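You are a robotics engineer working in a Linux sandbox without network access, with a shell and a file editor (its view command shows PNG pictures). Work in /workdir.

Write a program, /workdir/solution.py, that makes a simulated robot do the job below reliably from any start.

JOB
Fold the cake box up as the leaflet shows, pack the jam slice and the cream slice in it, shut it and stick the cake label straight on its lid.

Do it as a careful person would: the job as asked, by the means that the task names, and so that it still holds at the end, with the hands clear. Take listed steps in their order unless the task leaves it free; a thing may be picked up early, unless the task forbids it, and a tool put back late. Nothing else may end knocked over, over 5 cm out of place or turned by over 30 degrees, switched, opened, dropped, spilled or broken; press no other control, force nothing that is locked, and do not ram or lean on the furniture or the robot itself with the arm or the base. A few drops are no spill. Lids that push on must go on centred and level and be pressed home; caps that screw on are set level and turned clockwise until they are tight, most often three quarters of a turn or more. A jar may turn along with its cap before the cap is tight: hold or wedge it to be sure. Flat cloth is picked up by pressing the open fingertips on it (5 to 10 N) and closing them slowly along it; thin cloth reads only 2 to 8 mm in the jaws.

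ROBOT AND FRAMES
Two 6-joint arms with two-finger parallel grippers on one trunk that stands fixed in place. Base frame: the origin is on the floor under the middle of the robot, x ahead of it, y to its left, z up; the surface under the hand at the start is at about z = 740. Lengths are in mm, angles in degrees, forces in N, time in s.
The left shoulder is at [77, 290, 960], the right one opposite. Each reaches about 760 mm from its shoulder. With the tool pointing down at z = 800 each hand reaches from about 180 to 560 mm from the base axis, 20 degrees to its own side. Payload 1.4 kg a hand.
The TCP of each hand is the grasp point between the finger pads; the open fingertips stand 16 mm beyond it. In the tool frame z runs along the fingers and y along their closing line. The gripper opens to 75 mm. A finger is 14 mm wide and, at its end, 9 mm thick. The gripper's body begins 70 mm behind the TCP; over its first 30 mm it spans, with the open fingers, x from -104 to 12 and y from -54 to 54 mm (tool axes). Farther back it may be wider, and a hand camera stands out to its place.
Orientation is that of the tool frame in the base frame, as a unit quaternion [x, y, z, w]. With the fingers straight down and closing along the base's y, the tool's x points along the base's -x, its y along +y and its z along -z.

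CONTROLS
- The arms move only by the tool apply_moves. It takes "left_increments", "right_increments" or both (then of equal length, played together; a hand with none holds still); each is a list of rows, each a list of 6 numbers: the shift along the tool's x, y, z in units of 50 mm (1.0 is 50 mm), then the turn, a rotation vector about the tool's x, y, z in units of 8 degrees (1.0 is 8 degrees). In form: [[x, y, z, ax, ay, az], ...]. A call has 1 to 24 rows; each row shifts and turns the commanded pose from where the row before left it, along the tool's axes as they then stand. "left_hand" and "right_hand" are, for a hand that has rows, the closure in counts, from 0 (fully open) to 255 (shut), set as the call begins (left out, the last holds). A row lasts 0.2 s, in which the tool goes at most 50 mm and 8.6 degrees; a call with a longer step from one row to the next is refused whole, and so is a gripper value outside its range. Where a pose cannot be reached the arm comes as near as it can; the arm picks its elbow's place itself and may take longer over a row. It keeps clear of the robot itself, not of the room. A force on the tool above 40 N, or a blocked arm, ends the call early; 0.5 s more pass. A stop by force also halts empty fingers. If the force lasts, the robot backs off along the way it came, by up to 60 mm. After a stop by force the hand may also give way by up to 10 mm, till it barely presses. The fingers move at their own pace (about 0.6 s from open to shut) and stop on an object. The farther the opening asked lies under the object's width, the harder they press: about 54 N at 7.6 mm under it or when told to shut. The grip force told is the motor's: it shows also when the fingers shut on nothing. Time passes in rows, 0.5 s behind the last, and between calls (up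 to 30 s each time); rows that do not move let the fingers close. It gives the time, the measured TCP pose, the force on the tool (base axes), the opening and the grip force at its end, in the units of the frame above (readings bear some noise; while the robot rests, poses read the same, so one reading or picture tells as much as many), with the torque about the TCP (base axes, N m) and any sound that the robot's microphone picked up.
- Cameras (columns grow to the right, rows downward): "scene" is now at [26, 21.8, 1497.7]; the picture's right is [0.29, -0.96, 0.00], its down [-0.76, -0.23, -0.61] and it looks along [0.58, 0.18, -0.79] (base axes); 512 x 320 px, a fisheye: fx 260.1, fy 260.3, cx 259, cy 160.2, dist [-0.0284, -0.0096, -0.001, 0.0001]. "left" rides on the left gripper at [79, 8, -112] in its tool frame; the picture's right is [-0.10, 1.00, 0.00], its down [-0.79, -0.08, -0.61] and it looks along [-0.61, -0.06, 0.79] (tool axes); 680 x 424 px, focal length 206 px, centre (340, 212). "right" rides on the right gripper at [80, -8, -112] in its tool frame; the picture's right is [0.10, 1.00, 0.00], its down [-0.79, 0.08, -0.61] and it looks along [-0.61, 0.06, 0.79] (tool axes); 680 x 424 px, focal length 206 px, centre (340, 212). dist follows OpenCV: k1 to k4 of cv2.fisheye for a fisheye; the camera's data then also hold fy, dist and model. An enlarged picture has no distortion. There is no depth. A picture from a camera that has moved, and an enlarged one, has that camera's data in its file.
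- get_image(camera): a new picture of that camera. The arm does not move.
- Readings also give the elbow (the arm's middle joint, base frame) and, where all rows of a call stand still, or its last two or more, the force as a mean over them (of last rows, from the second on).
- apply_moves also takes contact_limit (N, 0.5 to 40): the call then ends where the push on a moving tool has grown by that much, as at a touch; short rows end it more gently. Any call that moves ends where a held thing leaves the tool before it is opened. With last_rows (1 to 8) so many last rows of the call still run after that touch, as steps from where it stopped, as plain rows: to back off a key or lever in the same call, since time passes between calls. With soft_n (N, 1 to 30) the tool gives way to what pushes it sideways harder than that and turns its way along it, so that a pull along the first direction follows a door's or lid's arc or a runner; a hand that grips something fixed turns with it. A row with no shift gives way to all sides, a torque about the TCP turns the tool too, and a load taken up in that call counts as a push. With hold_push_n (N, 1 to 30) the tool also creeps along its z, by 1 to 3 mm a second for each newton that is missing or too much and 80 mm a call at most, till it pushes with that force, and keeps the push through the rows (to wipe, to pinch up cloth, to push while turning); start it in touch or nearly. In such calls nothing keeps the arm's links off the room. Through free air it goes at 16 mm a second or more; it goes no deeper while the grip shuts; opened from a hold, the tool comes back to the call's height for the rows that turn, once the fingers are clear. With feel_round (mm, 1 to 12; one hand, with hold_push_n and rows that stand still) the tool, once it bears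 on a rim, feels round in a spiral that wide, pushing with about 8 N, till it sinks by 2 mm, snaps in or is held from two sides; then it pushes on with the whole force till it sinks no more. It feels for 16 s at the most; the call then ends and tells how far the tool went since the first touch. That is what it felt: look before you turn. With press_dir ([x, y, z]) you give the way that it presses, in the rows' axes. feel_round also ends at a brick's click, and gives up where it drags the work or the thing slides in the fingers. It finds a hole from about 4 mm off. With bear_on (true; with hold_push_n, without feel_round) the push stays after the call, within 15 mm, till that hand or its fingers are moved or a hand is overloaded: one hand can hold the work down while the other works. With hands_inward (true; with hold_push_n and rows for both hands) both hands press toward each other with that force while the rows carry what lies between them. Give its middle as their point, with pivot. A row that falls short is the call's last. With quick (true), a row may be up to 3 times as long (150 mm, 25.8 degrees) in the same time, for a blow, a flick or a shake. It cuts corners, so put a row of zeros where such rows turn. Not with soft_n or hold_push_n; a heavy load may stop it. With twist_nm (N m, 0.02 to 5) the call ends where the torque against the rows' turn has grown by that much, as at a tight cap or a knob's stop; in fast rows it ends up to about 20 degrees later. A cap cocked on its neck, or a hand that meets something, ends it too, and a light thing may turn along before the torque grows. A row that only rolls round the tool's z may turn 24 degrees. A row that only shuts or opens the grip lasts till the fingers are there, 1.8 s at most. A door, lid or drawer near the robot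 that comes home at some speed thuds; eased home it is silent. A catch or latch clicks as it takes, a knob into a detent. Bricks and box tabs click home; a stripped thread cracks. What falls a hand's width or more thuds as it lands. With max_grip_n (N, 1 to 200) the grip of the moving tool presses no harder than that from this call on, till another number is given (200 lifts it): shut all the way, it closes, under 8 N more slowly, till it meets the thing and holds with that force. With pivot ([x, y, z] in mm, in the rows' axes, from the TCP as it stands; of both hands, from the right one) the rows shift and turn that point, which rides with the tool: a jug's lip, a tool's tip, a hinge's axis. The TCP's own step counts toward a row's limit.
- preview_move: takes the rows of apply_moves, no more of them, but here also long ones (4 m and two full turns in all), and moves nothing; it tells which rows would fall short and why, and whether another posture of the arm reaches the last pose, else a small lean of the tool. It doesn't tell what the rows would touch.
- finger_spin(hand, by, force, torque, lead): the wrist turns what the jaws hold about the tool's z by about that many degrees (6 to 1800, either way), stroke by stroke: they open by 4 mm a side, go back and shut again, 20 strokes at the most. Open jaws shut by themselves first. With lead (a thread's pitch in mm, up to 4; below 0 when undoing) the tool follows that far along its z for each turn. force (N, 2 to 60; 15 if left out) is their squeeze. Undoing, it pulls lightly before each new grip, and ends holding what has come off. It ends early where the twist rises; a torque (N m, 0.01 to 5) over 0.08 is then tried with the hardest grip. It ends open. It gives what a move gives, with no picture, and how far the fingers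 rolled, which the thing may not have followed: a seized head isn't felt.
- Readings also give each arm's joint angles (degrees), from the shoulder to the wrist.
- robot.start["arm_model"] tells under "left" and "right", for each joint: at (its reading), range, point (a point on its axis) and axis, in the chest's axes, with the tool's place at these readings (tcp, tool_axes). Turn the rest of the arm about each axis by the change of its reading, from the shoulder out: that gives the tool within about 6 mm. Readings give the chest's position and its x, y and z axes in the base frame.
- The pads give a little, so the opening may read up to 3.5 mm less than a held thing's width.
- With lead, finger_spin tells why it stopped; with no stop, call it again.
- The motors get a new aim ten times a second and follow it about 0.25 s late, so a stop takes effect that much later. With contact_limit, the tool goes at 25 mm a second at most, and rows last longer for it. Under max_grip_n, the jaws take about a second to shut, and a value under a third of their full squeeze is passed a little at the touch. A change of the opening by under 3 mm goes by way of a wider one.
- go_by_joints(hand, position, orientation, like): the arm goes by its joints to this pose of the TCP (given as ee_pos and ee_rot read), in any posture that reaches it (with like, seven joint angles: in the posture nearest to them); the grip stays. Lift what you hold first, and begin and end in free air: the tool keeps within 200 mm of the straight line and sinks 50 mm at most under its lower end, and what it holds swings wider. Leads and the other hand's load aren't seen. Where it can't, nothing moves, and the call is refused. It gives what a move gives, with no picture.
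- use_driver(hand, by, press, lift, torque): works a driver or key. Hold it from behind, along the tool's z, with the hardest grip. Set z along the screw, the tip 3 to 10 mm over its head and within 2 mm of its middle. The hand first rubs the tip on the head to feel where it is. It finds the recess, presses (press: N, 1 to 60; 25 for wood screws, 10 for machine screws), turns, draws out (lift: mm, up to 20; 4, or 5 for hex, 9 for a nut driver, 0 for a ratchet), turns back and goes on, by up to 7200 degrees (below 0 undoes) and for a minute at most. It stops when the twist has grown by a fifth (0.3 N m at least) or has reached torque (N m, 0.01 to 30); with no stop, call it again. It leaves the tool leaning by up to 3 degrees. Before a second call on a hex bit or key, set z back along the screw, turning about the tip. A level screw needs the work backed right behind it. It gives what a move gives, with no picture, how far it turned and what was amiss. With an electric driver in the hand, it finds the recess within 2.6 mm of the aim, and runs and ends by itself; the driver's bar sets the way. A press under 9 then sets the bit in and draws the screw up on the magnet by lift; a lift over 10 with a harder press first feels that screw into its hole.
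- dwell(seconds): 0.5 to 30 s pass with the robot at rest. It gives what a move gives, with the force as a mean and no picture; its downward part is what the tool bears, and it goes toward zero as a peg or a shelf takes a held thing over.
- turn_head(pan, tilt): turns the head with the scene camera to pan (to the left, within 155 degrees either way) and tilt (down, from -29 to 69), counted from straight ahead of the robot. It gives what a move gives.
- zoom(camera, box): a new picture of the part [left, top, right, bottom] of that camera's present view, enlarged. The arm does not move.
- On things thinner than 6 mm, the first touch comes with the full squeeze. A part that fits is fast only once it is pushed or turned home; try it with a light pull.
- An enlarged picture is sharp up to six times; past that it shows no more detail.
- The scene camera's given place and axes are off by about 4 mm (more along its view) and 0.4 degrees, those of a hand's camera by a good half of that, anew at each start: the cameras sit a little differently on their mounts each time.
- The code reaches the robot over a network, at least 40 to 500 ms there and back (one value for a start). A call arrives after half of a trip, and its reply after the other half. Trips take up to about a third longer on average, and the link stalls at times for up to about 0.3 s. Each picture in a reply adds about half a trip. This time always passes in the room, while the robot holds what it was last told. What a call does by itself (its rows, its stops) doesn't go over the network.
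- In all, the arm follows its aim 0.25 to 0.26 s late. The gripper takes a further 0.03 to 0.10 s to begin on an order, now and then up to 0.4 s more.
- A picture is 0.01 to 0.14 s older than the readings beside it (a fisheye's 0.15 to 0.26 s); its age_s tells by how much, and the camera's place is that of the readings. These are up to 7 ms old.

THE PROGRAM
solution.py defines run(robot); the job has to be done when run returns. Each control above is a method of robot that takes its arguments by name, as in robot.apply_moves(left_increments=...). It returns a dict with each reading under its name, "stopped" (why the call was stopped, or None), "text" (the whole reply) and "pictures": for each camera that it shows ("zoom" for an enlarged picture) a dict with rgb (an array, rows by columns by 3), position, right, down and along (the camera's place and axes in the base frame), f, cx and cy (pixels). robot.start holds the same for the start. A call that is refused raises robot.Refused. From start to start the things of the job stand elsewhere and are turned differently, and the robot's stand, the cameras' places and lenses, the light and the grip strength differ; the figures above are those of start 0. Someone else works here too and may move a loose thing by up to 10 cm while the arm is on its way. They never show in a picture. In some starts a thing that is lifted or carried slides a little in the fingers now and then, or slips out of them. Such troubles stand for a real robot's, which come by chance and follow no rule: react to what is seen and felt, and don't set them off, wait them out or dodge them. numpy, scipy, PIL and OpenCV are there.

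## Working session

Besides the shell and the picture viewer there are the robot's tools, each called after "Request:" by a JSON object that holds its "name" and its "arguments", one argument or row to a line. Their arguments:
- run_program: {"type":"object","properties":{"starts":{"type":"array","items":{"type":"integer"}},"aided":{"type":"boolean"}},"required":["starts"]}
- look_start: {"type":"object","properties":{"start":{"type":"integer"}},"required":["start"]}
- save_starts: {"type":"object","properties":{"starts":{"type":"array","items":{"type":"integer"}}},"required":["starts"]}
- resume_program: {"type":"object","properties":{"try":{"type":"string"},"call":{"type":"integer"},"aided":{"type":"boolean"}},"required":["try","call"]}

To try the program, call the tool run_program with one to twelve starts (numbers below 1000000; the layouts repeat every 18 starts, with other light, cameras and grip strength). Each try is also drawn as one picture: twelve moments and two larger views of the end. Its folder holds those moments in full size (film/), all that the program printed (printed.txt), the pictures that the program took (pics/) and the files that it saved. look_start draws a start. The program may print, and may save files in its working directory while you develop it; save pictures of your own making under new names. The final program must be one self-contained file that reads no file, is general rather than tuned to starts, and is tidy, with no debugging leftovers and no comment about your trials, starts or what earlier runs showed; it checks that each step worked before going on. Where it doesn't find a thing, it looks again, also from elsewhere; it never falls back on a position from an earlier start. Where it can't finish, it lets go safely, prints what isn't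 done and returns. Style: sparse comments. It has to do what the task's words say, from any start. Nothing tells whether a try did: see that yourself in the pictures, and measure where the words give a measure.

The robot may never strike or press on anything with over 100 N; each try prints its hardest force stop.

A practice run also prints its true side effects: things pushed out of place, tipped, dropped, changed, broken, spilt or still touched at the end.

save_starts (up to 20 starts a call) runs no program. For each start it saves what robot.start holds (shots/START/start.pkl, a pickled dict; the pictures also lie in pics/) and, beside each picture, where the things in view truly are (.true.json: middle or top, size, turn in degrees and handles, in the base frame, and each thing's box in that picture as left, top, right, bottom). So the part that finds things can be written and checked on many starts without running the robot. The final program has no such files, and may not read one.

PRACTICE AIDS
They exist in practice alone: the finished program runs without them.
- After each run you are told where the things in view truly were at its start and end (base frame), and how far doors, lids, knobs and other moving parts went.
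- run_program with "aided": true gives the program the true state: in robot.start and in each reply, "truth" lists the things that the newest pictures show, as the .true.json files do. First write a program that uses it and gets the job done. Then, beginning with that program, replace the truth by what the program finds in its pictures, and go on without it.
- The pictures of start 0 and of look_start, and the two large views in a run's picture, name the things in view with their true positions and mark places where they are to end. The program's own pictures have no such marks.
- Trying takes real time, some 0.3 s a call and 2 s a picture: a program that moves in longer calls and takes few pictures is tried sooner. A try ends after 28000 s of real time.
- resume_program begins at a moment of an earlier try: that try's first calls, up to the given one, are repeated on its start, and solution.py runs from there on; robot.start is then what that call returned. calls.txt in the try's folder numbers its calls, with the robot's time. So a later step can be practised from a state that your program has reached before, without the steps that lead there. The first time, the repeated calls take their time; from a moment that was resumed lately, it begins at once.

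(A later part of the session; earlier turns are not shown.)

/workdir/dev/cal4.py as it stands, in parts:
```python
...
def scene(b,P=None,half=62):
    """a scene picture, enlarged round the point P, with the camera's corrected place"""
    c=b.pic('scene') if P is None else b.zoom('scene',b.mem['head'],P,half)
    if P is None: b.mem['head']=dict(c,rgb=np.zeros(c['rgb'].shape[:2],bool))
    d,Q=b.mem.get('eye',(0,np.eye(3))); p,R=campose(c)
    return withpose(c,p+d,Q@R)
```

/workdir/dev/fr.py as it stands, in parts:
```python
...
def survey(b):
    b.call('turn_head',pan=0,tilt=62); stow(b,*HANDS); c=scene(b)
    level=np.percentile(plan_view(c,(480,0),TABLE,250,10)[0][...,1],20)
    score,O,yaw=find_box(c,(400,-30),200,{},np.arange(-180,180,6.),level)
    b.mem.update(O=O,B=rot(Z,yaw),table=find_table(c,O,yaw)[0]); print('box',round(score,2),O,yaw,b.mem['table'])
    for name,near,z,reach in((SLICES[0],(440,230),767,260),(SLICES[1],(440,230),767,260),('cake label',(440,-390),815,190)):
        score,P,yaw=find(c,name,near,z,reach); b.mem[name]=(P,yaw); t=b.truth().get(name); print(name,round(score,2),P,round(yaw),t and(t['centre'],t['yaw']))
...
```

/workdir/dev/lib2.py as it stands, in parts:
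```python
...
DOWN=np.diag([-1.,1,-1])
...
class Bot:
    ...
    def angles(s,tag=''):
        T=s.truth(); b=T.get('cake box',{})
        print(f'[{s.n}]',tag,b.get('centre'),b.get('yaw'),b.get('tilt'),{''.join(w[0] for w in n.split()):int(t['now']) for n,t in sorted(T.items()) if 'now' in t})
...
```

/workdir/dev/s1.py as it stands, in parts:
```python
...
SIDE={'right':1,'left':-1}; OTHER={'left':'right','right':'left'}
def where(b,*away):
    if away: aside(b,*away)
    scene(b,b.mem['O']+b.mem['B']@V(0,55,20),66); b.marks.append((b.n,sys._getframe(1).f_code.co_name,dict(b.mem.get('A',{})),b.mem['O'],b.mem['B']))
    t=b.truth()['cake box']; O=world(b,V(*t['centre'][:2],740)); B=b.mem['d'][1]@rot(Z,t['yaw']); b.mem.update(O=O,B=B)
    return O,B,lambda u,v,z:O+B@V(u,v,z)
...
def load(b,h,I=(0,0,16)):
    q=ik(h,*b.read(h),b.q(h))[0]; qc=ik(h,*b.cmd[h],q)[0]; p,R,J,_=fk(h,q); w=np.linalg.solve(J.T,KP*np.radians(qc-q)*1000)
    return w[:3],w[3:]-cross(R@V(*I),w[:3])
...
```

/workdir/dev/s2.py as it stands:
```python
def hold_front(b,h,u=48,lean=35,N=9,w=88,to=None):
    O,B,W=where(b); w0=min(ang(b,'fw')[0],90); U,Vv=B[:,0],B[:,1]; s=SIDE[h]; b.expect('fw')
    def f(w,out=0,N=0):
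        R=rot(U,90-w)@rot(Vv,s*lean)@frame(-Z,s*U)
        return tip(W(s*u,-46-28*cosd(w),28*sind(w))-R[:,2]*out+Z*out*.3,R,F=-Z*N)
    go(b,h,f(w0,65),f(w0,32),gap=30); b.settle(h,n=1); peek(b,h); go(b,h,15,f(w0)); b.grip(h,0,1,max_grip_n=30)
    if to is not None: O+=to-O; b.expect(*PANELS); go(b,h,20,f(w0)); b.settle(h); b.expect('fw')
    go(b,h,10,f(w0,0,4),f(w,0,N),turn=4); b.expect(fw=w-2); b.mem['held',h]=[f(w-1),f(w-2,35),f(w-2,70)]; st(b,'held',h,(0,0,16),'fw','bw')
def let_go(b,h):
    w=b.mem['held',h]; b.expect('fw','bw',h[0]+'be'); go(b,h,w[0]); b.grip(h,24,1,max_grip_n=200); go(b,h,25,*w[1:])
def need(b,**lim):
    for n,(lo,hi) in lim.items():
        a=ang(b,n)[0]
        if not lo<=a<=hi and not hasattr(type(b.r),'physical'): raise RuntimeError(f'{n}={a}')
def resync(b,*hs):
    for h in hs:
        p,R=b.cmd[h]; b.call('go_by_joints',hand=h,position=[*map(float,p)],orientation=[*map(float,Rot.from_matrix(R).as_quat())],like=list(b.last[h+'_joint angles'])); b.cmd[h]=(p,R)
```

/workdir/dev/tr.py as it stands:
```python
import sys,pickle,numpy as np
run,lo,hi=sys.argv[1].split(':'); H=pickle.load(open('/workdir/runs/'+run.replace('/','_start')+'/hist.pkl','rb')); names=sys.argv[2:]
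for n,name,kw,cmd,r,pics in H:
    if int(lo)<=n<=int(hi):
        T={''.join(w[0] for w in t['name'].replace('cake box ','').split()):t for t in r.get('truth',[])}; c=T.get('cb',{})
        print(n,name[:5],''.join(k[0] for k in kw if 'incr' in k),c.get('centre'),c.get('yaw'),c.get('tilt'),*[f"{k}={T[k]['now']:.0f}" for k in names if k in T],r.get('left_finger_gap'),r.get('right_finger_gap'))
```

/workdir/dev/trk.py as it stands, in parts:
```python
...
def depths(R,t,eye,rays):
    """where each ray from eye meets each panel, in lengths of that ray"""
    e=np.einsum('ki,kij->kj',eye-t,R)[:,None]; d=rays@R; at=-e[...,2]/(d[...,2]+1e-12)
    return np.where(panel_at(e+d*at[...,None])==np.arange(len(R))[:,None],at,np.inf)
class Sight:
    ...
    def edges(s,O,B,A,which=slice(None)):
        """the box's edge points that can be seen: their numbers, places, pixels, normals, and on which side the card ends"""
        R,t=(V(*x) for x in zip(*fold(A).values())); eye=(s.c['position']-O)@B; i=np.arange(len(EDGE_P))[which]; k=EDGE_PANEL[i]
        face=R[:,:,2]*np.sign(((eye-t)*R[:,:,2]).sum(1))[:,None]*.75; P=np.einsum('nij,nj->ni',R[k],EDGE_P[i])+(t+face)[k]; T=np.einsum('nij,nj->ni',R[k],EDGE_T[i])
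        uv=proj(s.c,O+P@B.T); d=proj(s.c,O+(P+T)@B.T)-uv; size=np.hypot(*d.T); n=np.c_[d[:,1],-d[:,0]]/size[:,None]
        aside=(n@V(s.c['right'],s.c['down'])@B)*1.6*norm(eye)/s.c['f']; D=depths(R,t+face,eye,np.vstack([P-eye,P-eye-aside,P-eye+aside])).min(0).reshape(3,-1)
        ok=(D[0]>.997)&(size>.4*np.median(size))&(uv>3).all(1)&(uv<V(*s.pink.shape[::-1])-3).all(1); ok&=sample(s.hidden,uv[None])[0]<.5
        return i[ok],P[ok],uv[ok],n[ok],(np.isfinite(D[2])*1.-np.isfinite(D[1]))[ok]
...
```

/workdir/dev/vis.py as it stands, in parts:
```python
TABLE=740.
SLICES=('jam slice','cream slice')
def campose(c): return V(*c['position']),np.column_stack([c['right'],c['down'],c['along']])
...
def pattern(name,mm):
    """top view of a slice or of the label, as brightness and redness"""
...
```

```bash
cd /workdir; ls shots | tr '\n' ' '; cat > /tmp/t.py <<'EOF'
import glob,cv2,numpy as np,os
S=sorted(int(s) for s in os.listdir('shots'))[:36]
T=[cv2.resize(cv2.imread(glob.glob(f'shots/{s}/pics/*scene.png')[0]),(256,160),interpolation=cv2.INTER_AREA) for s in S]
for t,s in zip(T,S): cv2.putText(t,str(s),(2,14),0,.5,(0,255,255),1)
T+=[T[0]*0]*(-len(T)%6); cv2.imwrite('pics/m.png',np.vstack([np.hstack(T[i:i+6]) for i in range(0,len(T),6)]))
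EOF
python3 /tmp/t.py; python3 dev/tr.py 083/9:478:500 fw | cut -c1-60 | head -0; python3 - <<'EOF'
import pickle
h=pickle.load(open('/workdir/runs/083_start9/hist.pkl','rb'))
for e in h[477:500]:
    r=e[4]; t=[t for t in r.get('truth',[]) if t['name']=='cake label']
    print(e[0],e[1][:5],e[2].get('right_hand',''),r.get('right_ee_pos'),r.get('right_finger_gap'),r.get('right_gripper_force'),t and (t[0]['centre'],t[0].get('tilt')),(r['stopped'] or '')[:30])
EOF
python3 -c "import black" ; python3 -c "import autopep8"; cat b.sh
```

```text
0 1 10 11 12 13 14 15 16 17 2 3 4 5 6 7 8 9 478 apply  [389.3, -335.0, 854.4] 61.9 0.1 ([411.0, -347.0, 815.0], 0) 
479 apply  [393.2, -335.6, 856.1] 61.9 0.0 ([411.0, -347.0, 815.0], 0) 
480 get_i  None None None ([411.0, -347.0, 815.0], 0) 
481 apply  [389.8, -336.3, 826.3] 61.9 0.0 ([411.0, -347.0, 815.0], 0) 
482 apply  [390.2, -335.0, 822.7] 61.9 0.0 ([411.0, -347.0, 815.0], 0) 
483 apply  [390.5, -334.6, 823.2] 61.9 0.1 ([411.0, -347.0, 815.0], 0) 
484 apply 88 [391.2, -335.4, 823.3] 49.1 0.0 ([411.0, -347.0, 815.0], 0) 
485 apply 109 [389.9, -336.5, 820.6] 41.4 0.4 ([410.0, -349.0, 821.0], 9) stopped in row 5 (right hand):
486 apply 109 [391.4, -335.1, 821.4] 42.7 0.5 ([413.0, -350.0, 827.0], 11) 
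487 apply 126 [391.3, -334.6, 821.4] 37.6 0.6 ([414.0, -351.0, 833.0], 8) 
488 apply  [390.0, -335.3, 867.3] 37.6 0.5 ([414.0, -350.0, 878.0], 9) 
489 get_i  None None None ([414.0, -350.0, 878.0], 9) 
490 apply  [340.2, -21.6, 842.4] 37.6 0.1 ([372.0, -32.0, 854.0], 8) 
491 apply  [340.7, -22.8, 837.6] 37.6 0.6 ([371.0, -33.0, 849.0], 8) 
492 apply  [340.8, -23.6, 836.7] 37.6 0.1 ([372.0, -33.0, 848.0], 8) 
493 get_i  None None None ([372.0, -33.0, 848.0], 8) 
494 apply  [338.3, -23.9, 810.1] 37.6 0.1 ([370.0, -34.0, 822.0], 9) 
495 apply 92 [338.5, -23.9, 810.3] 47.8 0.1 ([370.0, -34.0, 818.0], 15) 
496 apply 58 [338.5, -24.1, 810.2] 57.6 0.0 ([369.0, -34.0, 792.0], 3) 
497 apply  [339.3, -22.8, 839.5] 57.6 0.0 ([369.0, -34.0, 792.0], 3) 
498 get_i  None None None ([369.0, -34.0, 792.0], 3) 
499 apply 214 [364.2, -22.2, 826.2] 12.1 0.2 ([369.0, -34.0, 792.0], 3) 
500 apply  [362.7, -24.4, 809.1] 12.1 0.1 ([369.0, -34.0, 792.0], 3) 
#!/bin/bash
cd /workdir; ./mk.sh dev/lib2.py dev/card.py dev/vis.py dev/cal4.py dev/s1.py dev/s2.py dev/s3.py dev/fr.py ${1:-dev/m1.py}Traceback (most recent call last):
  File "<string>", line 1, in <module>
    import black
ModuleNotFoundError: No module named 'black'
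Traceback (most recent call last):
  File "<string>", line 1, in <module>
    import autopep8
ModuleNotFoundError: No module named 'autopep8'
```

View /workdir/pics/m.png

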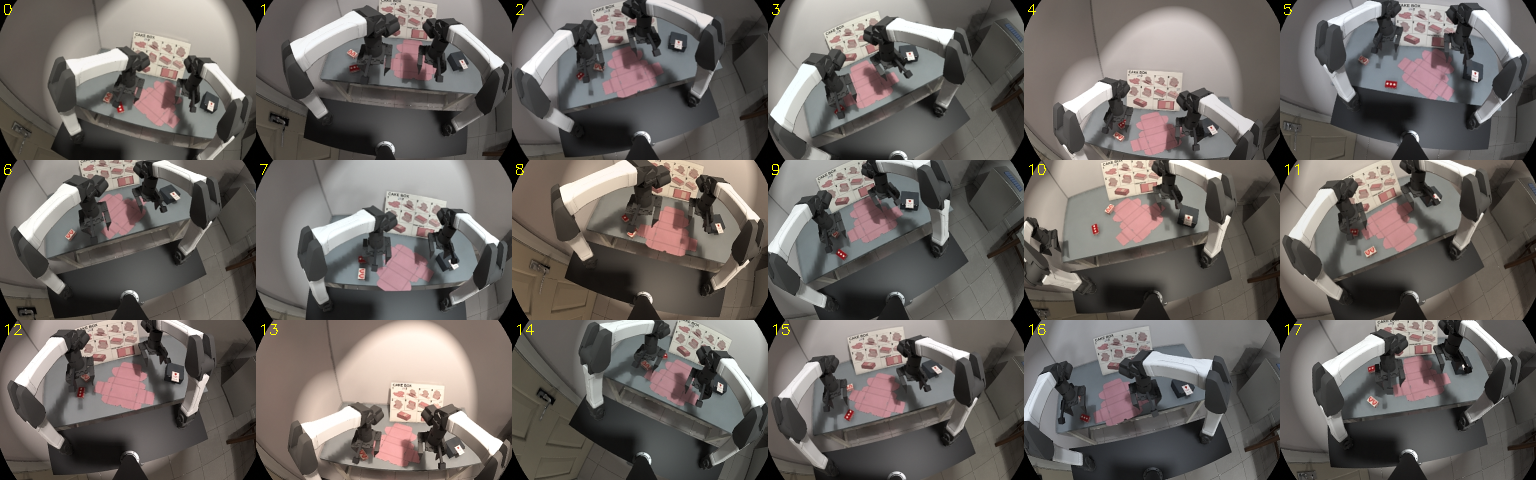

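```bash
cd /workdir; cat > dev/f0.py <<'EOF'
"""Folds the cake box, packs both slices, shuts the box and labels its lid.

Box frame: the origin is the middle of the base, u runs along its length, v toward the lid.
Hinges (0 is flat): fw, bw front and back wall, l lid, tf tuck flap and, after r or l for the
side, fe, be front and back ear, lw lid wing, ow, wt, iw outer wall, wall top and inner wall.
"""
import re
import cv2
import numpy as np
from scipy.optimize import least_squares
from scipy.spatial.transform import Rotation
HANDS=('left','right'); SIDE={'right':1,'left':-1}; OTHER={'left':'right','right':'left'}; TABLE=740.; SLICES=('jam slice','cream slice'); LABEL='cake label'
X,Y,Z=np.eye(3); DOWN=np.diag([-1.,1,-1])
class Upset(Exception): """A step did not come off; it may be tried again."""
class Undone(Exception): """A step failed at every try."""
'# ---- geometry'
def V(*a): return np.array(a,float)
def norm(v): return float(np.sqrt(np.dot(v,v)))
def unit(v): return np.asarray(v,float)/norm(v)
def cross(a,b): return np.array([a[1]*b[2]-a[2]*b[1],a[2]*b[0]-a[0]*b[2],a[0]*b[1]-a[1]*b[0]])
def expm(w): return cv2.Rodrigues(np.radians(np.asarray(w,float)))[0]
def logm(R): return np.degrees(Rotation.from_matrix(R).as_rotvec())
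def rot(axis,deg): return expm(unit(axis)*deg)
def sind(a): return np.sin(np.radians(a))
def cosd(a): return np.cos(np.radians(a))
def heading(B): return float(np.degrees(np.arctan2(B[1,0],B[0,0])))
def frame(z,x):
    z=unit(z); x=unit(x-z*np.dot(x,z)); return np.column_stack([x,cross(z,x),z])
def tip(P,R,spot=(0,0,16),F=None):
    """A way point that puts this spot of the fingers at P and pushes there with the force F."""
    return (P-R@V(*spot),R,F,spot)
'# ---- the arms'
JOINT_AT=V([60,300,919],[80,300,960],[80,300,1224],[325,300,1284],[364.5,300,1210],[325,300,1174.7])
JOINT_AXIS=V([0,0,-1],[0,1,0],[0,1,0],[0,1,0],[1,0,0],[0,0,1])
Q_REF=V(0,0,90,90,90,0); Q_MIN=V(-148,-88,2,-88,2,-118); Q_MAX=V(173,118,175,88,178,118); Q_MID=V(20,40,90,50,90,0); Q_HOME=V(0,45,85,50,90,0)
STIFFNESS=V(80,80,80,10,10,10); GAIN=1-V(7,0,2.5,7,3.5,0)/1000; PLAY=V(.16,0,0,.06,.04,.03)
def fk(h,q):
    """The tool's place and axes, the Jacobian, and the joints' places."""
    m=V(1,-SIDE[h],1); pts=np.vstack([JOINT_AT,(281,300,1043.7)])*m; axes=JOINT_AXIS*m*m[1]; R=DOWN
    for j in range(6):
        Q=expm(axes[j]*(q[j]-Q_REF[j])); o=pts[j].copy()
        pts[j:]=(pts[j:]-o)@Q.T+o; axes[j:]=axes[j:]@Q.T; R=Q@R
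    return pts[6],R,np.vstack([np.cross(axes,pts[6]-pts[:6]).T,axes.T]),pts[:6]
def ik(h,p,R):
    """Joint angles for a pose, whatever their stops, and by how far the arm is too short."""
    s=-SIDE[h]; upper,fore=264,252.24; w=p+R@V(-44,0,-166.3)-(60,s*300,960); swing=np.degrees(np.arctan2(-s*w[1],w[0])); M=expm(Z*s*swing)@R@DOWN
    pitch=np.arctan2(M[0,2],M[2,2]); x=np.hypot(w[0],w[1])-20+74*np.sin(pitch); z=w[2]+74*np.cos(pitch)
    bend=np.arccos(np.clip((x*x+z*z-upper**2-fore**2)/(2*upper*fore),-1,1)); shoulder=np.degrees(np.arctan2(x,z)-np.arctan2(fore*np.sin(bend),upper+fore*np.cos(bend))); elbow=np.degrees(bend)+13.761
    wrist=(np.degrees(pitch)-shoulder-elbow+180,90-s*np.degrees(np.arcsin(np.clip(M[1,2],-1,1))),s*np.degrees(np.arctan2(M[1,0],M[1,1])))
    return V(swing,shoulder,elbow,*wrist),max(np.hypot(x,z)-upper-fore,0)
def slack(h,p,R):
    q,short=ik(h,p,R)
    return min((q-Q_MIN).min(),(Q_MAX-q).min(),q[2]-30)-short
def arm_shift(h,error):
    """The joints' zero errors turn the tool but hardly move it at Q_HOME; the shoulders sag a little."""
    s=-SIDE[h]; Q=expm((.41*s,-.22,0)); o=V(60,300*s,919)
    return o-Q@o+error[6:]+fk(h,Q_HOME)[0]-fk(h,Q_HOME+error[:6])[0],Q
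def true_pose(h,q,error):
    t,Q=arm_shift(h,error); p,R=fk(h,Q_MID+(q-Q_MID)*GAIN+error[:6])[:2]
    return t+Q@p,Q@R
def on_deck(p,R):
    """Whether the hand's camera would meet the robot's body."""
    camera=p+R@V(79,0,-112)
    return camera[0]<194 and camera[2]<894
def closure(gap): return int(round(np.clip(255*(1-gap/75),0,255)))
def rows_of(poses): return [[*map(float,R0.T@(p-p0)/50),*map(float,logm(R0.T@R)/8)] for (p0,R0),(p,R) in zip(poses,poses[1:])]
class Bot:
    """The robot, moved in true poses, and what is known of the things before it."""
    def __init__(self,robot):
        self.robot=robot; self.last=robot.start; self.clicks=0; self.cmd={h:self.read(h) for h in HANDS}; self.aim=dict(self.cmd)
        self.error={h:np.zeros(9) for h in HANDS}; self.mount={h:np.zeros(6) for h in HANDS}; self.eye=(np.zeros(3),np.eye(3))
        self.prior={n:(0,1.5) for n in HINGES}; self.A=dict.fromkeys(HINGES,0); self.things={}; self.pins={}; self.held={}
        self.O=self.B=self.table=self.pink=self.head=self.sight=None
    def call(self,name,**kw):
        reply=getattr(self.robot,name)(**kw); text=reply['text']; self.clicks+='click' in text
        if 'left_ee_pos' in reply: self.last=reply
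        if 'commanded pose is now the measured' in text: self.cmd={h:self.read(h) for h in HANDS}
        elif 'out of reach' in text: self.cmd.update({h:self.read(h) for h in HANDS if h+'_increments' in kw})
        dev_call(self,name,kw,reply)
        return reply
    def read(self,h): return V(*self.last[h+'_ee_pos']),Rotation.from_quat(self.last[h+'_ee_rot']).as_matrix()
    def gap(self,h): return self.last[h+'_finger_gap']
    def joints(self,h):
        q=ik(h,*self.read(h))[0]
        return q-PLAY*np.tanh((ik(h,*self.cmd[h])[0]-q)/.3)
    def pose(self,h): return true_pose(h,self.joints(h),self.error[h])
    def at(self,h,spot=(0,0,16)):
        p,R=self.pose(h); return p+R@V(*spot)
    def command(self,h,p,R,F,spot):
        """What to ask for so that the tool truly gets to p, R and pushes there with the force F."""
        t,Q=arm_shift(h,self.error[h]); q=ik(h,Q.T@(p-t),Q.T@R)[0]; q=Q_MID+(q-self.error[h][:6]-Q_MID)/GAIN
        if F is not None: q=q+np.degrees(fk(h,q)[2].T@np.r_[F,cross(R@V(*spot),F)]/1000/STIFFNESS)
        return fk(h,q)[:2]
    def within_reach(self,h,p,R,F=None,spot=(0,0,16)):
        """Leans the tool toward the shoulder where the wrist would meet its stop."""
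        point=p+R@V(*spot); axis=cross((point-JOINT_AT[0]*(1,-SIDE[h],1))*(1,1,0),Z)
        for lean in range(0,26,2):
            w=tip(point,rot(axis,lean)@R,spot,F); q=ik(h,*w[:2])[0]
            if q[3]-self.error[h][3]<83 and q[2]>28: break
        else: return p,R,F,spot
        for _ in range(6):
            if on_deck(*w[:2]): w=tip(point,rot(Y,2)@w[1],spot,F)
        dev_lean(self,h,lean)
        return w
    def path(self,left=(),right=(),turn=8.5,hold=0,raw=False,tries=2,**kw):
        """Way points for each hand; a bare number among them sets the length of the rows from there on."""
        ways={}; pace={}; step=48
        for h,way in zip(HANDS,(left,right)):
            for w in way:
                if np.isscalar(w): pace[len(ways.get(h,()))]=w
                else: ways.setdefault(h,[]).append(w if raw else self.within_reach(h,*w))
        if not raw:
            dev_plan(self,ways,kw)
            self.aim.update({h:way[-1] for h,way in ways.items()}); ways={h:[self.command(h,*w) for w in way] for h,way in ways.items()}
        poses={h:[self.cmd[h]] for h in ways}
        for k in range(max(map(len,ways.values()))):
            step=pace.get(k,step); legs={h:(*poses[h][-1],*way[min(k,len(way)-1)]) for h,way in ways.items()}
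            n=int(max(max(norm(p-p0)/step,norm(logm(R0.T@R))/turn) for p0,R0,p,R in legs.values()))+1
            for h,(p0,R0,p,R) in legs.items(): poses[h]+=[(p0+(p-p0)*i/n,R0@expm(logm(R0.T@R)*i/n)) for i in range(1,n+1)]
        poses={h:t+t[-1:]*hold for h,t in poses.items()}; count=max(map(len,poses.values()))-1
        for i in range(0,count,24):
            part={h:t[i:i+25] for h,t in poses.items()}; self.cmd.update({h:t[-1] for h,t in part.items()}); before=dict(self.cmd)
            reply=self.call('apply_moves',**{h+'_increments':rows_of(t) for h,t in part.items()},**kw)
            if reply['stopped'] and tries:
                '# a stop resets the commands of both hands'
                row=re.search(r'row (\d+)',reply['text']); done=min(i+(int(row[1]) if row else 0),count)
                rest={h:[12,*poses[h][done:]] if h in poses else [before[h]] for h in HANDS}
                return self.path(**rest,raw=True,tries=tries-1+('left the tool' in reply['text']),**kw)
            if reply['stopped'] or 'out of reach' in reply['text']: raise Upset('a move was cut short')
    def go(self,h,*way,gap=None,**kw):
        if gap is not None: kw[h+'_hand']=closure(gap)
        self.path(**{h:way},**kw)
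    def move(self,hold=0,raw=False,**points): self.path(**{h:[w] for h,w in points.items()},hold=hold,raw=raw)
    def grip(self,h,gap,force=200,rows=1):
        before=dict(self.cmd); kw={h+'_hand':closure(gap),'max_grip_n':force}
        if self.call('apply_moves',**{h+'_increments':[[0.]*6]*rows},**kw)['stopped']: self.path(**{g:[before[g]] for g in HANDS},raw=True,hold=2,**kw)
    def settle(self,h,n=1):
        """Makes up for what friction and weight leave between the tool and its aim."""
        for _ in range(n):
            p,R=self.pose(h); shift=self.aim[h][0]-p; turn=logm(self.aim[h][1]@R.T)
            if max(norm(shift),norm(turn))>.7: self.move(**{h:(self.cmd[h][0]+shift,expm(turn)@self.cmd[h][1])},raw=True)
    def aside(self,*hands): self.move(**{h:(V(300,-SIDE[h]*285,925),DOWN) for h in hands})
    def stow(self,*hands): self.move(**{h:(V(270,320,1020) if h=='left' else V(230,-420,1020),rot(Y,-12)@DOWN) for h in hands},hold=1)
    def expect(self,**hinges):
        """Each hinge's likely angle, and how far it may be off."""
        self.prior.update(hinges)
    def scene(self,P=None,half=66):
        """The head camera's picture, enlarged round the point P if one is given."""
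        if P is None: c=self.head=self.call('get_image',camera='scene')['pictures']['scene']
        else:
            u,v=np.clip(project(self.head,P),half,V(*self.head['rgb'].shape[1::-1])-half).astype(int).tolist()
            c=self.call('zoom',camera='scene',box=[u-half,v-half,u+half,v+half])['pictures']['zoom']
        p,R=camera_pose(c)
        return with_pose(c,p+self.eye[0],self.eye[1]@R)
    def hand_view(self,h):
        """A hand camera's picture, and that camera's place and axes on the tool."""
        c=self.call('get_image',camera=h)['pictures'][h]; tp,tR=self.read(h); a,A=self.pose(h); p,R=camera_pose(c); at,axes=tR.T@(p-tp),tR.T@R; m=self.mount[h]
        return with_pose(c,a+A@(at+axes@m[:3]),A@axes@expm(m[3:])),at,axes
EOF
cat > dev/f1.py <<'EOF'
'# ---- the card'
def mirror(half): return half+[(-u,v) for u,v in half[::-1]]
def panel_table():
    """Each panel's parent, a point on its hinge, the way it lies from there, and its outline."""
    notch=[(10.5*sind(a),-98+10.5*cosd(a)) for a in(0,45,90)]
    corner=[(51.3+22*cosd(a),212.1+22*sind(a)) for a in(0,30,60,90)]
    ear=[(83.3,48.6),(121,48.6),(125.2,53),(125.2,81),(100,95.5),(83.3,97)]
    wing=[(77.3,100.5),(84,101.6),(90.7,104.1),(100.7,111.6),(121.4,138.3),(121.4,167.8),(77.3,182.6)]
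    table={'base':(None,None,None,mirror([(85.6,-46),(85.6,46)])),
       'fw':('base',(0,-46),(0,-1),mirror(notch+[(83.3,-98),(83.3,-46)])),
       'bw':('base',(0,46),(0,1),mirror([(83.3,46),(83.3,98)])),
       'l':('bw',(0,98),(0,1),mirror([(77.3,98),(77.3,187.6)])),
       'tf':('l',(0,187.6),(0,1),mirror([(73.3,187.6)]+corner))}
    for n,s in(('r',1),('l',-1)):
        side=(('fe','fw',83.3,[(u,-v) for u,v in ear]),('be','bw',83.3,ear),('lw','l',77.3,wing),
                ('ow','base',85.6,[(85.6,-47),(137.9,-47),(137.9,47),(85.6,47)]),
                ('wt',n+'ow',137.9,[(137.9,-44.2),(142.6,-44),(142.6,44),(137.9,44.2)]),
                ('iw',n+'wt',142.6,[(142.6,-44),(193.3,-41.2),(193.3,41.2),(142.6,44)]))
        for name,parent,hinge,outline in side: table[n+name]=(parent,(s*hinge,0),(s,0),[(s*u,v) for u,v in outline])
    return table
PANELS=panel_table(); NAMES=list(PANELS); HINGES=NAMES[1:]
def fold(A):
    """Turn and shift of every panel in the box's frame, for the hinge angles A."""
    F={'base':(np.eye(3),Z*.75)}
    for name in HINGES:
        parent,at,out,_=PANELS[name]; R,t=F[parent]; Q=expm(V(out[1],-out[0],0)*A.get(name,0)); hinge=V(*at,0); F[name]=(R@Q,t+R@(hinge-Q@hinge))
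    return F
def corners(A): return [V(*PANELS[n][3])@R[:,:2].T+t for n,(R,t) in fold(A).items()]
def panel_map():
    img=np.full((700,820),-1,np.int16)
    for k,panel in enumerate(PANELS.values()): cv2.fillPoly(img,[np.round((V(*panel[3])*2+(409.5,209.5))*16).astype(np.int32)],k,cv2.LINE_8,4)
    return img
PANEL_MAP=panel_map()
def panel_at(P): return PANEL_MAP[np.clip(P[...,1]*2+210,0,699).astype(int),np.clip(P[...,0]*2+410,0,819).astype(int)]
def edge_points(step):
    """Points on the panels' edges in the flat blank, their outward normals, and their panels."""
    rows=[]
    for k,panel in enumerate(PANELS.values()):
        outline=V(*panel[3]); after=np.roll(outline,-1,0); turn=np.sign((outline[:,0]*after[:,1]-outline[:,1]*after[:,0]).sum())
        for a,d in zip(outline,after-outline):
            n=int(norm(d)/step)
            for t in(np.arange(n)+.5)/max(n,1):
                out=V(d[1],-d[0])*turn/norm(d); beyond=panel_at(a+d*t+out)
                if beyond<0 or PANELS[NAMES[beyond]][0]!=NAMES[k]: rows.append((*(a+d*t),0,*out,0,k))
    rows=V(*rows)
    return rows[:,:3],rows[:,3:6],rows[:,6].astype(int)
def hangs_on(name,hinge): return name is not None and(name==hinge or hangs_on(PANELS[name][0],hinge))
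def rides(hinge):
    """Which edge points move when this hinge turns."""
    _,at,out,_=PANELS[hinge]; on_axis=(EDGE_PANEL==NAMES.index(hinge))&(abs((EDGE_AT[:,:2]-at)@out)<.1)
    return np.array([hangs_on(n,hinge) for n in NAMES])[EDGE_PANEL]&~on_axis
EDGE_AT,EDGE_OUT,EDGE_PANEL=edge_points(4); RIDES={n:rides(n) for n in HINGES}; ON_RIM=panel_at(EDGE_AT+EDGE_OUT*6)<0
'# ---- pictures'
def camera_pose(c): return V(*c['position']),np.column_stack([c['right'],c['down'],c['along']])
def with_pose(c,p,R): return dict(c,position=p,right=R[:,0],down=R[:,1],along=R[:,2])
def project(c,P):
    d=P-c['position']; x,y,z=d@c['right'],d@c['down'],d@c['along']
    if c.get('model')=='fisheye':
        r=np.hypot(x,y)+1e-9; t=np.arctan2(r,z); k=c['dist']; bent=t*(1+k[0]*t**2+k[1]*t**4+k[2]*t**6+k[3]*t**8)
        return np.stack([c['cx']+c['f']*bent*x/r,c['cy']+c['fy']*bent*y/r],-1)
    return np.stack([c['cx']+c['f']*x/z,c['cy']+c['f']*y/z],-1)
def in_view(c,P,margin=0):
    uv=project(c,P)
    return (uv>margin).all(-1)&(uv<V(*c['rgb'].shape[1::-1])-margin).all(-1)&((P-c['position'])@c['along']>15)
def sample(img,uv):
    uv=(uv-.5).astype(np.float32)
    return cv2.remap(img,uv[...,0],uv[...,1],cv2.INTER_LINEAR,borderMode=cv2.BORDER_REPLICATE)
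def tones(rgb):
    """Brightness, redness and blueness, on a log scale."""
    L=np.log(rgb.astype(np.float32)+8)
    return np.stack([L[...,1],L[...,0]-L[...,1],L[...,2]-L[...,1]],-1)
def plan_view(c,centre,z,half,mm):
    """The picture's tones laid on the level z: columns along x, rows along y."""
    g=np.arange(-half,half+mm/2,mm); P=np.stack(np.broadcast_arrays(centre[0]+g,centre[1]+g[:,None],z),-1); blur=mm*c['f']/norm(V(*centre[:2],z)-c['position'])/2.5
    return tones(sample(cv2.GaussianBlur(c['rgb'],(0,0),max(blur,.3)),project(c,P)))*in_view(c,P)[...,None],P
def peak(s): return float(np.clip((s[0]-s[2])/min(2*(s[0]-2*s[1]+s[2]),-1e-9),-.5,.5))
def match(img,pattern,yaws,mm,floor):
    """Best score, offset from the image's middle, and turn of the pattern."""
    n=len(img); mid=(n-1)/2; found=[]
    '# a layer of fixed grain keeps bare places from scoring'
    grain=(np.indices((n,n)).sum(0)%2*2-1).astype(np.float32)*floor; pattern=np.dstack([pattern,np.zeros(pattern.shape[:2])]).astype(np.float32)
    for yaw in yaws:
        turned=cv2.warpAffine(img,cv2.getRotationMatrix2D((mid,mid),float(yaw),1),(n,n),borderMode=cv2.BORDER_REPLICATE)
        S=cv2.matchTemplate(np.dstack([turned,grain]),pattern,cv2.TM_CCOEFF_NORMED); inner=S[1:-1,1:-1]; j,i=np.unravel_index(inner.argmax(),inner.shape); S=S[j:j+3,i:i+3]
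        at=V(i+1+peak(S[1]),j+1+peak(S[:,1]))+(V(*pattern.shape[1::-1])-1)/2-mid
        found.append((float(S[1,1]),rot(Z,yaw)@V(*at*mm,0),float(yaw)))
    k=int(np.argmax([f[0] for f in found])); score,at,yaw=found[k]
    if 0<k<len(found)-1: yaw+=peak([f[0] for f in found[k-1:k+2]])*(yaws[1]-yaws[0])
    return score,at,yaw
def top_view(name,mm):
    """A slice or the label from above, as brightness and redness."""
    fine=4; nx,ny=(int(size/mm) for size in((56,78) if name==LABEL else(68,40)))
    x,y=np.meshgrid(*[(np.arange(n*fine)+.5-n*fine/2)*mm/fine for n in(nx,ny)]); img=np.full((*x.shape,3),(228,220,205),np.uint8)
    if name=='jam slice': img[np.hypot(abs(abs(x)-10.5)-10.5,y)>7]=(165,22,35)
    elif name=='cream slice':
        for half,tall,colour in((14,33,(200,65,60)),(6.5,23,(222,165,150))): img[(np.hypot((abs(x)-16)/half,np.maximum(y+16,0)/tall)<1)&(y>-16)]=colour
    else:
        img[(abs(x)<17)&(y<7)&(y>-25)]=(195,180,170); img[np.hypot(x/7,(y-20)/8)<1]=(185,45,40); img[(abs(x)>24)|(abs(y)>35)]=(70,70,70)
    return tones(cv2.GaussianBlur(cv2.resize(img,(nx,ny),interpolation=cv2.INTER_AREA),(0,0),.7))[...,:2]
def find(c,name,near,reach,yaw=None):
    """Score, place and turn of a slice or the label within reach of near, at its height."""
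    yaws=np.arange(-180,0 if name=='jam slice' else 180,10.) if yaw is None else yaw+np.arange(-30,31,10.)
    for mm,half in((2.5,reach),(1.,8)):
        score,at,yaw=match(plan_view(c,near,near[2],half+50,mm)[0][...,:2].copy(),top_view(name,mm),yaws,mm,.2); near=near+at; yaws=yaw+np.arange(-8,9,2.)
    return score,near,yaw
def silhouette(A,eye,mm):
    """The box with the hinge angles A as it covers the table, seen from eye (box frame)."""
    n=int(256/mm)*2+1; img=np.zeros((n,n),np.uint8)
    for P in corners(A):
        P=eye+(P-eye)*(eye[2]/(eye[2]-P[:,2:])); cv2.fillPoly(img,[np.round((P[:,:2]/mm+n//2)*16).astype(np.int32)],255,cv2.LINE_AA,4)
    return img.astype(np.float32)/255
def find_box(c,near,reach,A,yaws):
    """Score, rough place and turn of the box, from its pink outline."""
    mm=5; level=np.percentile(plan_view(c,(480,0),TABLE,250,10)[0][...,1],20); red=plan_view(c,near,TABLE,reach+260,mm)[0][...,1]-level
    shape=silhouette(A,(c['position']-near)@rot(Z,np.mean(yaws)),mm); score,at,yaw=match(np.clip(np.minimum(red-.12,.9-red)/.15,0,1),shape,yaws,mm,.05)
    return score,near+at,yaw
def step_at(profile,width): return int(np.convolve(profile,np.r_[np.ones(width),-np.ones(width)],'valid').argmax())+width
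def find_table(c,O,B):
    """The table's front edge, the leaflet's foot and the wall on the left."""
    mm=4; view,P=plan_view(c,(500,200),TABLE,520,mm); x,y=P[0,:,0],P[:,0,1]; flat=np.pad(silhouette({},V(0,0,1e3),mm),30); on_blank=((P-O)@B)[...,:2]/mm+len(flat)/2
    card,around=(sample(cv2.dilate(flat,np.ones((r,r))),on_blank)>.3 for r in(7,21)); d=view-np.median(view[around&~card&(P[...,0]>O[0]-60)],0)
    bare=np.exp(-((d[...,1]/.07)**2+(d[...,2]/.07)**2+(np.minimum(d[...,0]+.5,0)/.3)**2))
    known=~card&(d[...,1]<.25)&(abs(y)<300)[:,None]; rows=(bare*known).sum(0)/(known.sum(0)+1); edge=x[step_at(rows[x<400],8)]
    far=(x>edge+300)&(x<edge+590); sheet=(cv2.blur(bare,(3,3))<.5)&(d[...,0]>.15)&(d[...,1]<.25)&~card
    wide=cv2.morphologyEx(sheet.astype(np.uint8),cv2.MORPH_OPEN,np.ones((23,3),np.uint8))[abs(y)<300][:,far].any(0)
    foot=x[far][wide.argmax()]-8 if wide.any() else edge+590
    columns=bare[:,(x>edge+350)&(x<edge+560)].mean(1)
    return dict(edge=float(edge),foot=float(foot),wall=float(y[y>330][step_at(-columns[y>330],8)]))
'# ---- calibration on the flat blank'
def pink_level(c,O,B):
    P=O+EDGE_AT[ON_RIM]@B.T*.7; uv=project(c,P[in_view(c,P)])
    return float(np.percentile(tones(sample(c['rgb'],uv[None]))[0,:,1],65)) if len(uv) else .35
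def pink_edges(c,uv,n,reach,pink):
    """Where the card ends along the normals n through the pixels uv, and whether it does."""
    s=np.arange(-reach-4,reach+4.01,.5); rgb=sample(c['rgb'],uv[:,None]+n[:,None]*s[:,None]).astype(np.float32); red=tones(rgb)[...,1]-pink
    D=rgb[...,0]-np.exp(pink-.35)*rgb[...,1]; fall=(D[:,:-4]-D[:,4:])[:,6:-6]/(rgb.sum(-1)+30)[:,:-16]
    fall*=(red[:,:-16]>-.14)&(red[:,:-16]<.3)&(red[:,16:]<-.18)
    k=np.clip(fall.argmax(1),1,fall.shape[1]-2); before,best,after=(fall[np.arange(len(k)),k+d] for d in(-1,0,1))
    E=uv+n*(s[8:-8][k]+np.clip(.25*(before-after)/np.minimum(before-2*best+after,-1e-6),-.5,.5))[:,None]
    return E,(best>.02)&(E>5).all(1)&(E<V(*c['rgb'].shape[1::-1])-5).all(1)
def finger_mask(c):
    dark=(c['rgb'].astype(int).sum(-1)<170).astype(np.float32); dark[:170]=dark[:,:165]=dark[:,515:]=0
    return cv2.dilate(dark,np.ones((7,7)))
def fit_camera(c,O,B,stiff,mask=None):
    """The camera's true place and axes from the blank's outline, and how many edge points agree."""
    p,R=camera_pose(c); P=O+(EDGE_AT[ON_RIM]+Z*1.5)@B.T; N=EDGE_OUT[ON_RIM]@B.T; pink=pink_level(c,O,B); x=np.zeros(6)
    def moved(x): return with_pose(c,p+x[:3],expm(x[3:]*.3)@R)
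    def misfit(x): return ((project(moved(x),P)-E)*n).sum(1)[ok]
    for reach in(30,16,8,4,3):
        cam=moved(x); uv=project(cam,P); t=project(cam,P+np.cross(Z,N))-uv; n=np.c_[t[:,1],-t[:,0]]/np.hypot(*t.T)[:,None]
        n*=np.sign(((project(cam,P+N)-uv)*n).sum(1))[:,None]; E,ok=pink_edges(c,uv,n,reach,pink); ok&=(P-p)@c['along']>20
        if mask is not None: ok&=sample(mask,E[None])[0]<.5
        for scale in(2,2,6,6,6,6):
            r=misfit(x); J=np.array([(misfit(x+e*.01)-r)/.01 for e in np.eye(6)]).T; w=1/(1+(r*scale/reach)**2)
            x=x-np.linalg.solve(J.T@(J*w[:,None])+np.diag(stiff**2),J.T@(w*r)+stiff**2*x)
    return (*camera_pose(moved(x)),int((abs(r)<1).sum()))
def bundle(shots,O):
    """The blank's shift and turn, then each arm's errors and its camera's mount."""
    spread=np.r_[6,6,.5,np.tile((.45,.15,.25,2.2,1.4,2.4,.6,.9,1.2,1.65,1.65,2.3,.1,.1,.3),2)]
    def misfit(x):
        out=[x/spread]; D=rot(Z,x[2])
        for h,q,at,axes,p,R in shots:
            e=x[3:18] if h=='left' else x[18:]; a,A=true_pose(h,q,e[:9]); cam=A@axes
            out+=[(O+V(*x[:2],0)+D@(p-O)-a-A@at-cam@e[9:12])/.5,logm(D@R@(cam@expm(e[12:])).T)/.1]
        return np.concatenate(out)
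    fit=least_squares(misfit,np.zeros(33),loss='soft_l1',f_scale=3,x_scale=spread,ftol=1e-4)
    note('rms',np.sqrt((fit.fun**2).mean()).round(2),fit.x[:3],fit.x[3:18],fit.x[18:])
    return fit.x
def blank_shots(b,h):
    """Where the hand's camera truly is, in some postures over the blank."""
    s=-SIDE[h]; mid=b.O+b.B@V(0,30,0); x=np.clip(mid[0],330,min(450,b.table['foot']-190)); y=np.clip(mid[1],-60,60); shots=[]
    for dx,dy,z,yaw,side,back in((-70,70,870,0,0,0),(-30,110,850,70,0,0),(-40,40,840,-35,30,0),(0,60,840,20,10,20),(-50,100,830,100,25,5)):
        R=rot(X,-s*side)@rot(Y,-back)@rot(Z,-s*yaw)@DOWN; p=V(max(x+dx,290),y+s*dy,z)
        for _ in range(12):
            q,short=ik(h,p,R)
            if short or q[3]>78: p+=unit(V(77,s*290,z)-p)*15
        b.go(h,(p,R),hold=1); c,at,axes=b.hand_view(h); p,R,agree=fit_camera(c,b.O,b.B,np.full(6,.1),finger_mask(c))
        note(h,agree,end=' ')
        if agree>70: shots.append((h,b.joints(h),at,axes,p,R))
    b.stow(h)
    if len(shots)<3: raise Upset('the hand camera does not see the blank')
    return shots
def calibrate(b):
    """Brings the head camera and both arms into one frame."""
    survey(b); focus=b.O+b.B@V(0,50,0); c=b.scene(focus,78); p,R,_=fit_camera(c,b.O,b.B,V(.1,.1,.3,1,1,.1)); p0,R0=camera_pose(c); Q=R0@R.T
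    b.O=V(*(p0+Q@(b.O-p))[:2],TABLE); b.B=rot(Z,heading(Q@b.B)); b.pink=pink_level(c,b.O,b.B); b.sight=Sight(b,focus)
    shots=blank_shots(b,'right')+blank_shots(b,'left'); unmoved(b); x=bundle(shots,b.O)
    b.error={'left':x[3:12],'right':x[18:27]}; b.mount={'left':x[12:18],'right':x[27:]}; b.O=b.O+V(*x[:2],0); b.B=rot(Z,x[2])@b.B
    p,R,_=fit_camera(c,b.O,b.B,V(.2,.2,.2,.7,.7,.7)); b.eye=(p-p0,R@R0.T)
    dev_frame(b)
def survey(b):
    b.stow(*HANDS)
    for pan in(0,20,-20):
        b.call('turn_head',pan=pan,tilt=62); c=b.scene(); score,O,yaw=find_box(c,V(400,-30,TABLE),200,{},np.arange(-180,180,6.))
        note('box',round(score,2),O,yaw)
        if score>.6: break
    else: raise Upset('the blank is not to be seen')
    b.O,b.B=O,rot(Z,yaw); b.table=find_table(c,b.O,b.B)
    note(b.table)
'# ---- keeping track of things'
HAND_BALLS=V((0,0,0,22),(0,0,-30,45),(0,0,-70,62),(-50,0,-100,68),(0,0,-120,70),(70,0,-112,42),(-44,0,-166,72),(-100,0,-166,55))
def arm_cover(b,c):
    """Where the arms may hide things in the picture."""
    img=np.zeros(c['rgb'].shape[:2],np.uint8)
    for h in HANDS:
        p,R,_,at=fk(h,b.joints(h)); balls=[(p+R@ball[:3],ball[3]) for ball in HAND_BALLS]+[(P,70) for j in(2,3,4) for P in np.linspace(at[j],at[j+1],8)]
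        for P,r in balls: cv2.circle(img,np.clip(project(c,P),-9e3,9e3).astype(int).tolist(),int(r*c['f']/max((P-c['position'])@c['along'],50)),1,-1)
    return img>0
def slope(img): return np.stack([cv2.Sobel(img,-1,1,0),cv2.Sobel(img,-1,0,1)],-1)/8
def depths(R,t,eye,rays):
    """Where each ray from eye meets the nearest panel, in lengths of that ray."""
    e=np.einsum('ki,kij->kj',eye-t,R)[:,None]; d=rays@R; at=-e[...,2]/(d[...,2]+1e-12)
    return np.where(panel_at(e+d*at[...,None])==np.arange(len(R))[:,None],at,np.inf).min(0)
class Sight:
    """An enlarged picture of the box, on which its edges can be laid."""
    def __init__(self,b,focus):
        self.focus=focus; self.c=b.scene(focus); T=tones(cv2.GaussianBlur(self.c['rgb'],(0,0),.8)); red=T[...,1]-b.pink
        self.pink=np.clip((red+.27)/.18,0,1); self.card=(self.pink>.7)&(red<.25); self.near=cv2.dilate(self.pink,np.ones((3,3)))
        self.hidden=cv2.dilate((arm_cover(b,self.c)&(self.pink<.5)).astype(np.float32),np.ones((5,5)))
        self.rim=slope(cv2.GaussianBlur(self.pink,(0,0),1))/.3; gx,gy=np.moveaxis(np.stack([slope(T[...,0]),slope(T[...,1])*1.5]),-1,0)
        self.lines=cv2.GaussianBlur(np.stack([gx*gx,2*gx*gy,gy*gy],-1).sum(0),(0,0),1.2)
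    def edges(self,O,B,A,which=slice(None)):
        """The edge points in sight: their numbers, places, pixels and normals, and on which side the box ends."""
        c=self.c; R,t=(V(*x) for x in zip(*fold(A).values())); eye=(c['position']-O)@B; i=np.arange(len(EDGE_AT))[which]; k=EDGE_PANEL[i]
        t=t+R[:,:,2]*np.sign(((eye-t)*R[:,:,2]).sum(1))[:,None]*.75; P=np.einsum('nij,nj->ni',R[k],EDGE_AT[i])+t[k]; along=np.einsum('nij,nj->ni',R[k],np.cross(Z,EDGE_OUT[i]))
        uv=project(c,O+P@B.T); d=project(c,O+(P+along)@B.T)-uv; size=np.hypot(*d.T); n=np.c_[d[:,1],-d[:,0]]/size[:,None]
        beside=n@V(c['right'],c['down'])@B*1.6*norm(eye)/c['f']; here,behind,ahead=depths(R,t,eye,np.vstack([P,P-beside,P+beside])-eye).reshape(3,-1)
        ok=(here>.997)&(size>.4*np.median(size))&in_view(c,O+P@B.T,3)&(sample(self.hidden,uv[None])[0]<.5)
        return i[ok],P[ok],uv[ok],n[ok],(np.isfinite(ahead)*1.-np.isfinite(behind))[ok]
    def strength(self,uv,n,side,offsets):
        """How much of an edge there is at these offsets along the normals."""
        if not len(uv): return np.zeros((0,len(offsets)))
        at=uv[:,None]+n[:,None]*offsets[:,None]; rim=(sample(self.rim,at)*n[:,None]).sum(-1)*side[:,None]
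        line=np.sqrt(np.maximum((sample(self.lines,at)*np.c_[n[:,0]**2,n[:,0]*n[:,1],n[:,1]**2][:,None]).sum(-1),0))
        return np.where(side[:,None]!=0,np.clip(rim,0,1.2),.8*line/(line+.025)*sample(self.near,at))*(1-sample(self.hidden,at))
    def support(self,uv,n,side,reach):
        offsets=np.arange(-reach,reach+.1)
        return (self.strength(uv,n,side,offsets)*np.exp(-.5*(offsets/reach)**2)).max(1,initial=0)-.3
    def scan(self,O,B,A,hinge,mean,spread):
        """The best angle for one hinge; edges that the rest of the box explains count for little."""
        taken=np.zeros_like(self.pink)
        for p in self.edges(O,B,A,~RIDES[hinge])[2].astype(int).tolist(): cv2.circle(taken,p,3,1,-1)
        def worth(a):
            uv,n,side=self.edges(O,B,{**A,hinge:a},RIDES[hinge])[2:]; u,v=uv.astype(int).T
            return np.minimum(self.support(uv,n,side,3),1-.85*taken[v,u]).sum()-.7*((a-mean)/spread)**2
        return max(np.clip(mean+np.arange(-2.5*spread,2.5*spread+1,3),-120,172),key=worth)
    def refine(self,O,B,A,prior,reaches):
        mean,spread=V(*[prior[n] for n in HINGES]).T; stiff=np.r_[.01,.01,.01,2/spread**2]
        for reach in reaches:
            i,P,uv,n,side=self.edges(O,B,A); offsets=np.arange(-reach-1,reach+1.1,.5); E=self.strength(uv,n,side,offsets)
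            E*=np.pad((E[:,1:-1]>=E[:,2:])&(E[:,1:-1]>E[:,:-2]),((0,0),(1,1)))*np.exp(-.5*(offsets/reach)**2)
            r=offsets[E.argmax(1)]; weight=np.maximum(E.max(1,initial=0)-.15,0)*np.where(side!=0,1,.6); F=fold(A); moves=[X+0*P,Y+0*P,np.cross(Z,P)*np.radians(1)]
            for hinge in HINGES:
                parent,at,out,_=PANELS[hinge]; R,t=F[parent]; moves.append(np.cross(R@V(out[1],-out[0],0),P-R@V(*at,0)-t)*np.radians(1)*RIDES[hinge][i,None])
            J=((project(self.c,O+(P+V(*moves))@B.T)-uv)*n).sum(-1).T; angles=V(*[A[hinge] for hinge in HINGES]); x=np.zeros(len(stiff))
            for scale in(1,.5,.3,.3):
                w=weight/(1+((r-J@x)/(reach*scale))**2); x=np.linalg.solve(J.T@(J*w[:,None])+np.diag(stiff),J.T@(w*r)-stiff*np.r_[0,0,0,angles-mean])
            O=O+B@V(*x[:2],0); B=B@rot(Z,x[2]); A=dict(zip(HINGES,angles+x[3:]))
        return O,B,A
    def fit(self,O,B,prior):
        """The share of the box's outline that fits, and its place, axes and hinge angles."""
        O,B,A=self.refine(O,B,{n:prior[n][0] for n in HINGES},prior,(12,8,5))
        for _ in range(2):
            for hinge in sorted(HINGES,key=lambda n:-prior[n][1]):
                if prior[hinge][1]>=6: A[hinge]=self.scan(O,B,A,hinge,*prior[hinge])
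            O,B,A=self.refine(O,B,A,prior,(4,3,2))
        uv,n,side=self.edges(O,B,A)[2:]
        return (self.support(uv,n,side,2)[side!=0]>0).sum()/((side!=0).sum()+5),O,B,A
def look(b,*away,turns=(0,)):
    """Measures the box; gives its place and axes, and a function from its frame to the robot's."""
    def fit_at(O,B):
        sight=Sight(b,O+B@V(0,55,20))
        return (*sight.fit(O,B,b.prior),sight)
    if away: b.aside(*away)
    best=fit_at(b.O,b.B)
    for turn in () if b.held else turns:
        if best[0]<.8:
            _,O,yaw=find_box(b.scene(),b.O,170,{n:p[0] for n,p in b.prior.items()},heading(b.B)+turn+np.arange(-48,49,6.)); best=max(best,fit_at(O,rot(Z,yaw)),key=lambda f:f[0])
    dev_look(b,best)
    if best[0]<.5: raise Upset('the box is not clear to see')
    _,O,B,b.A,b.sight=best; b.O,b.B=O,B
    return O,B,lambda u,v,z:O+B@V(u,v,z)
def confirm(b,*away,**least):
    """Checks that these hinges have been folded far enough."""
    look(b,*away)
    for hinge,angle in least.items():
        if b.A[hinge]<angle: raise Upset(f'hinge {hinge} stands at {b.A[hinge]:.0f} degrees')
    b.expect(**{n:(b.A[n],min(b.prior[n][1],6)) for n in least})
def unmoved(b):
    """Checks that there is no card where there was none at the last look."""
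    now=Sight(b,b.sight.focus); before=cv2.dilate(np.maximum(b.sight.pink,b.sight.hidden),np.ones((11,11)))>.3
    stray=cv2.morphologyEx((now.card&~before).astype(np.uint8),cv2.MORPH_OPEN,np.ones((5,5))).sum()
    dev_stray(b,stray)
    if stray>700: raise Upset('the box has been moved')
def views_of(b,name):
    """Pictures to look for a thing in, with where to look and how far round."""
    h,near,reach=('right',V(440,-390,TABLE+75),190) if name==LABEL else('left',V(440,230,TABLE+27),260); b.stow(h)
    if name in b.things: yield b.scene(b.things[name][0],50),b.things[name][0],90
    yield b.scene(),near,reach
    for y in(near[1],near[1]/2):
        b.go(h,(V(340,y,980),DOWN),hold=1); c=b.hand_view(h)[0]; b.stow(h); yield c,near,reach
def locate(b,name):
    for c,near,reach in views_of(b,name):
        score,P,yaw=found=find(c,name,near,reach)
        if reach>90: score,P,yaw=max(find(b.scene(P,50),name,P,20),found,key=lambda f:f[0]-.2*(f is found))
        dev_found(b,name,score,P,yaw)
        if score>.6: b.things[name]=(P,yaw); return P,yaw
    raise Upset(f'the {name} is not to be seen')
def still_there(b,h,name):
    """Checks with the hand's camera that the thing under the fingers has not been moved."""
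    P,yaw=b.things[name]; score,Q,turn=find(b.hand_view(h)[0],name,P,25,yaw); turn=(turn-yaw+90)%180-90
    note('  close',name,round(score,2),Q-P,round(turn,1))
    if score<.3 or norm(Q-P)>8 or abs(turn)>10: raise Upset(f'the {name} has been moved')
EOF
```

```text
(no output)
```

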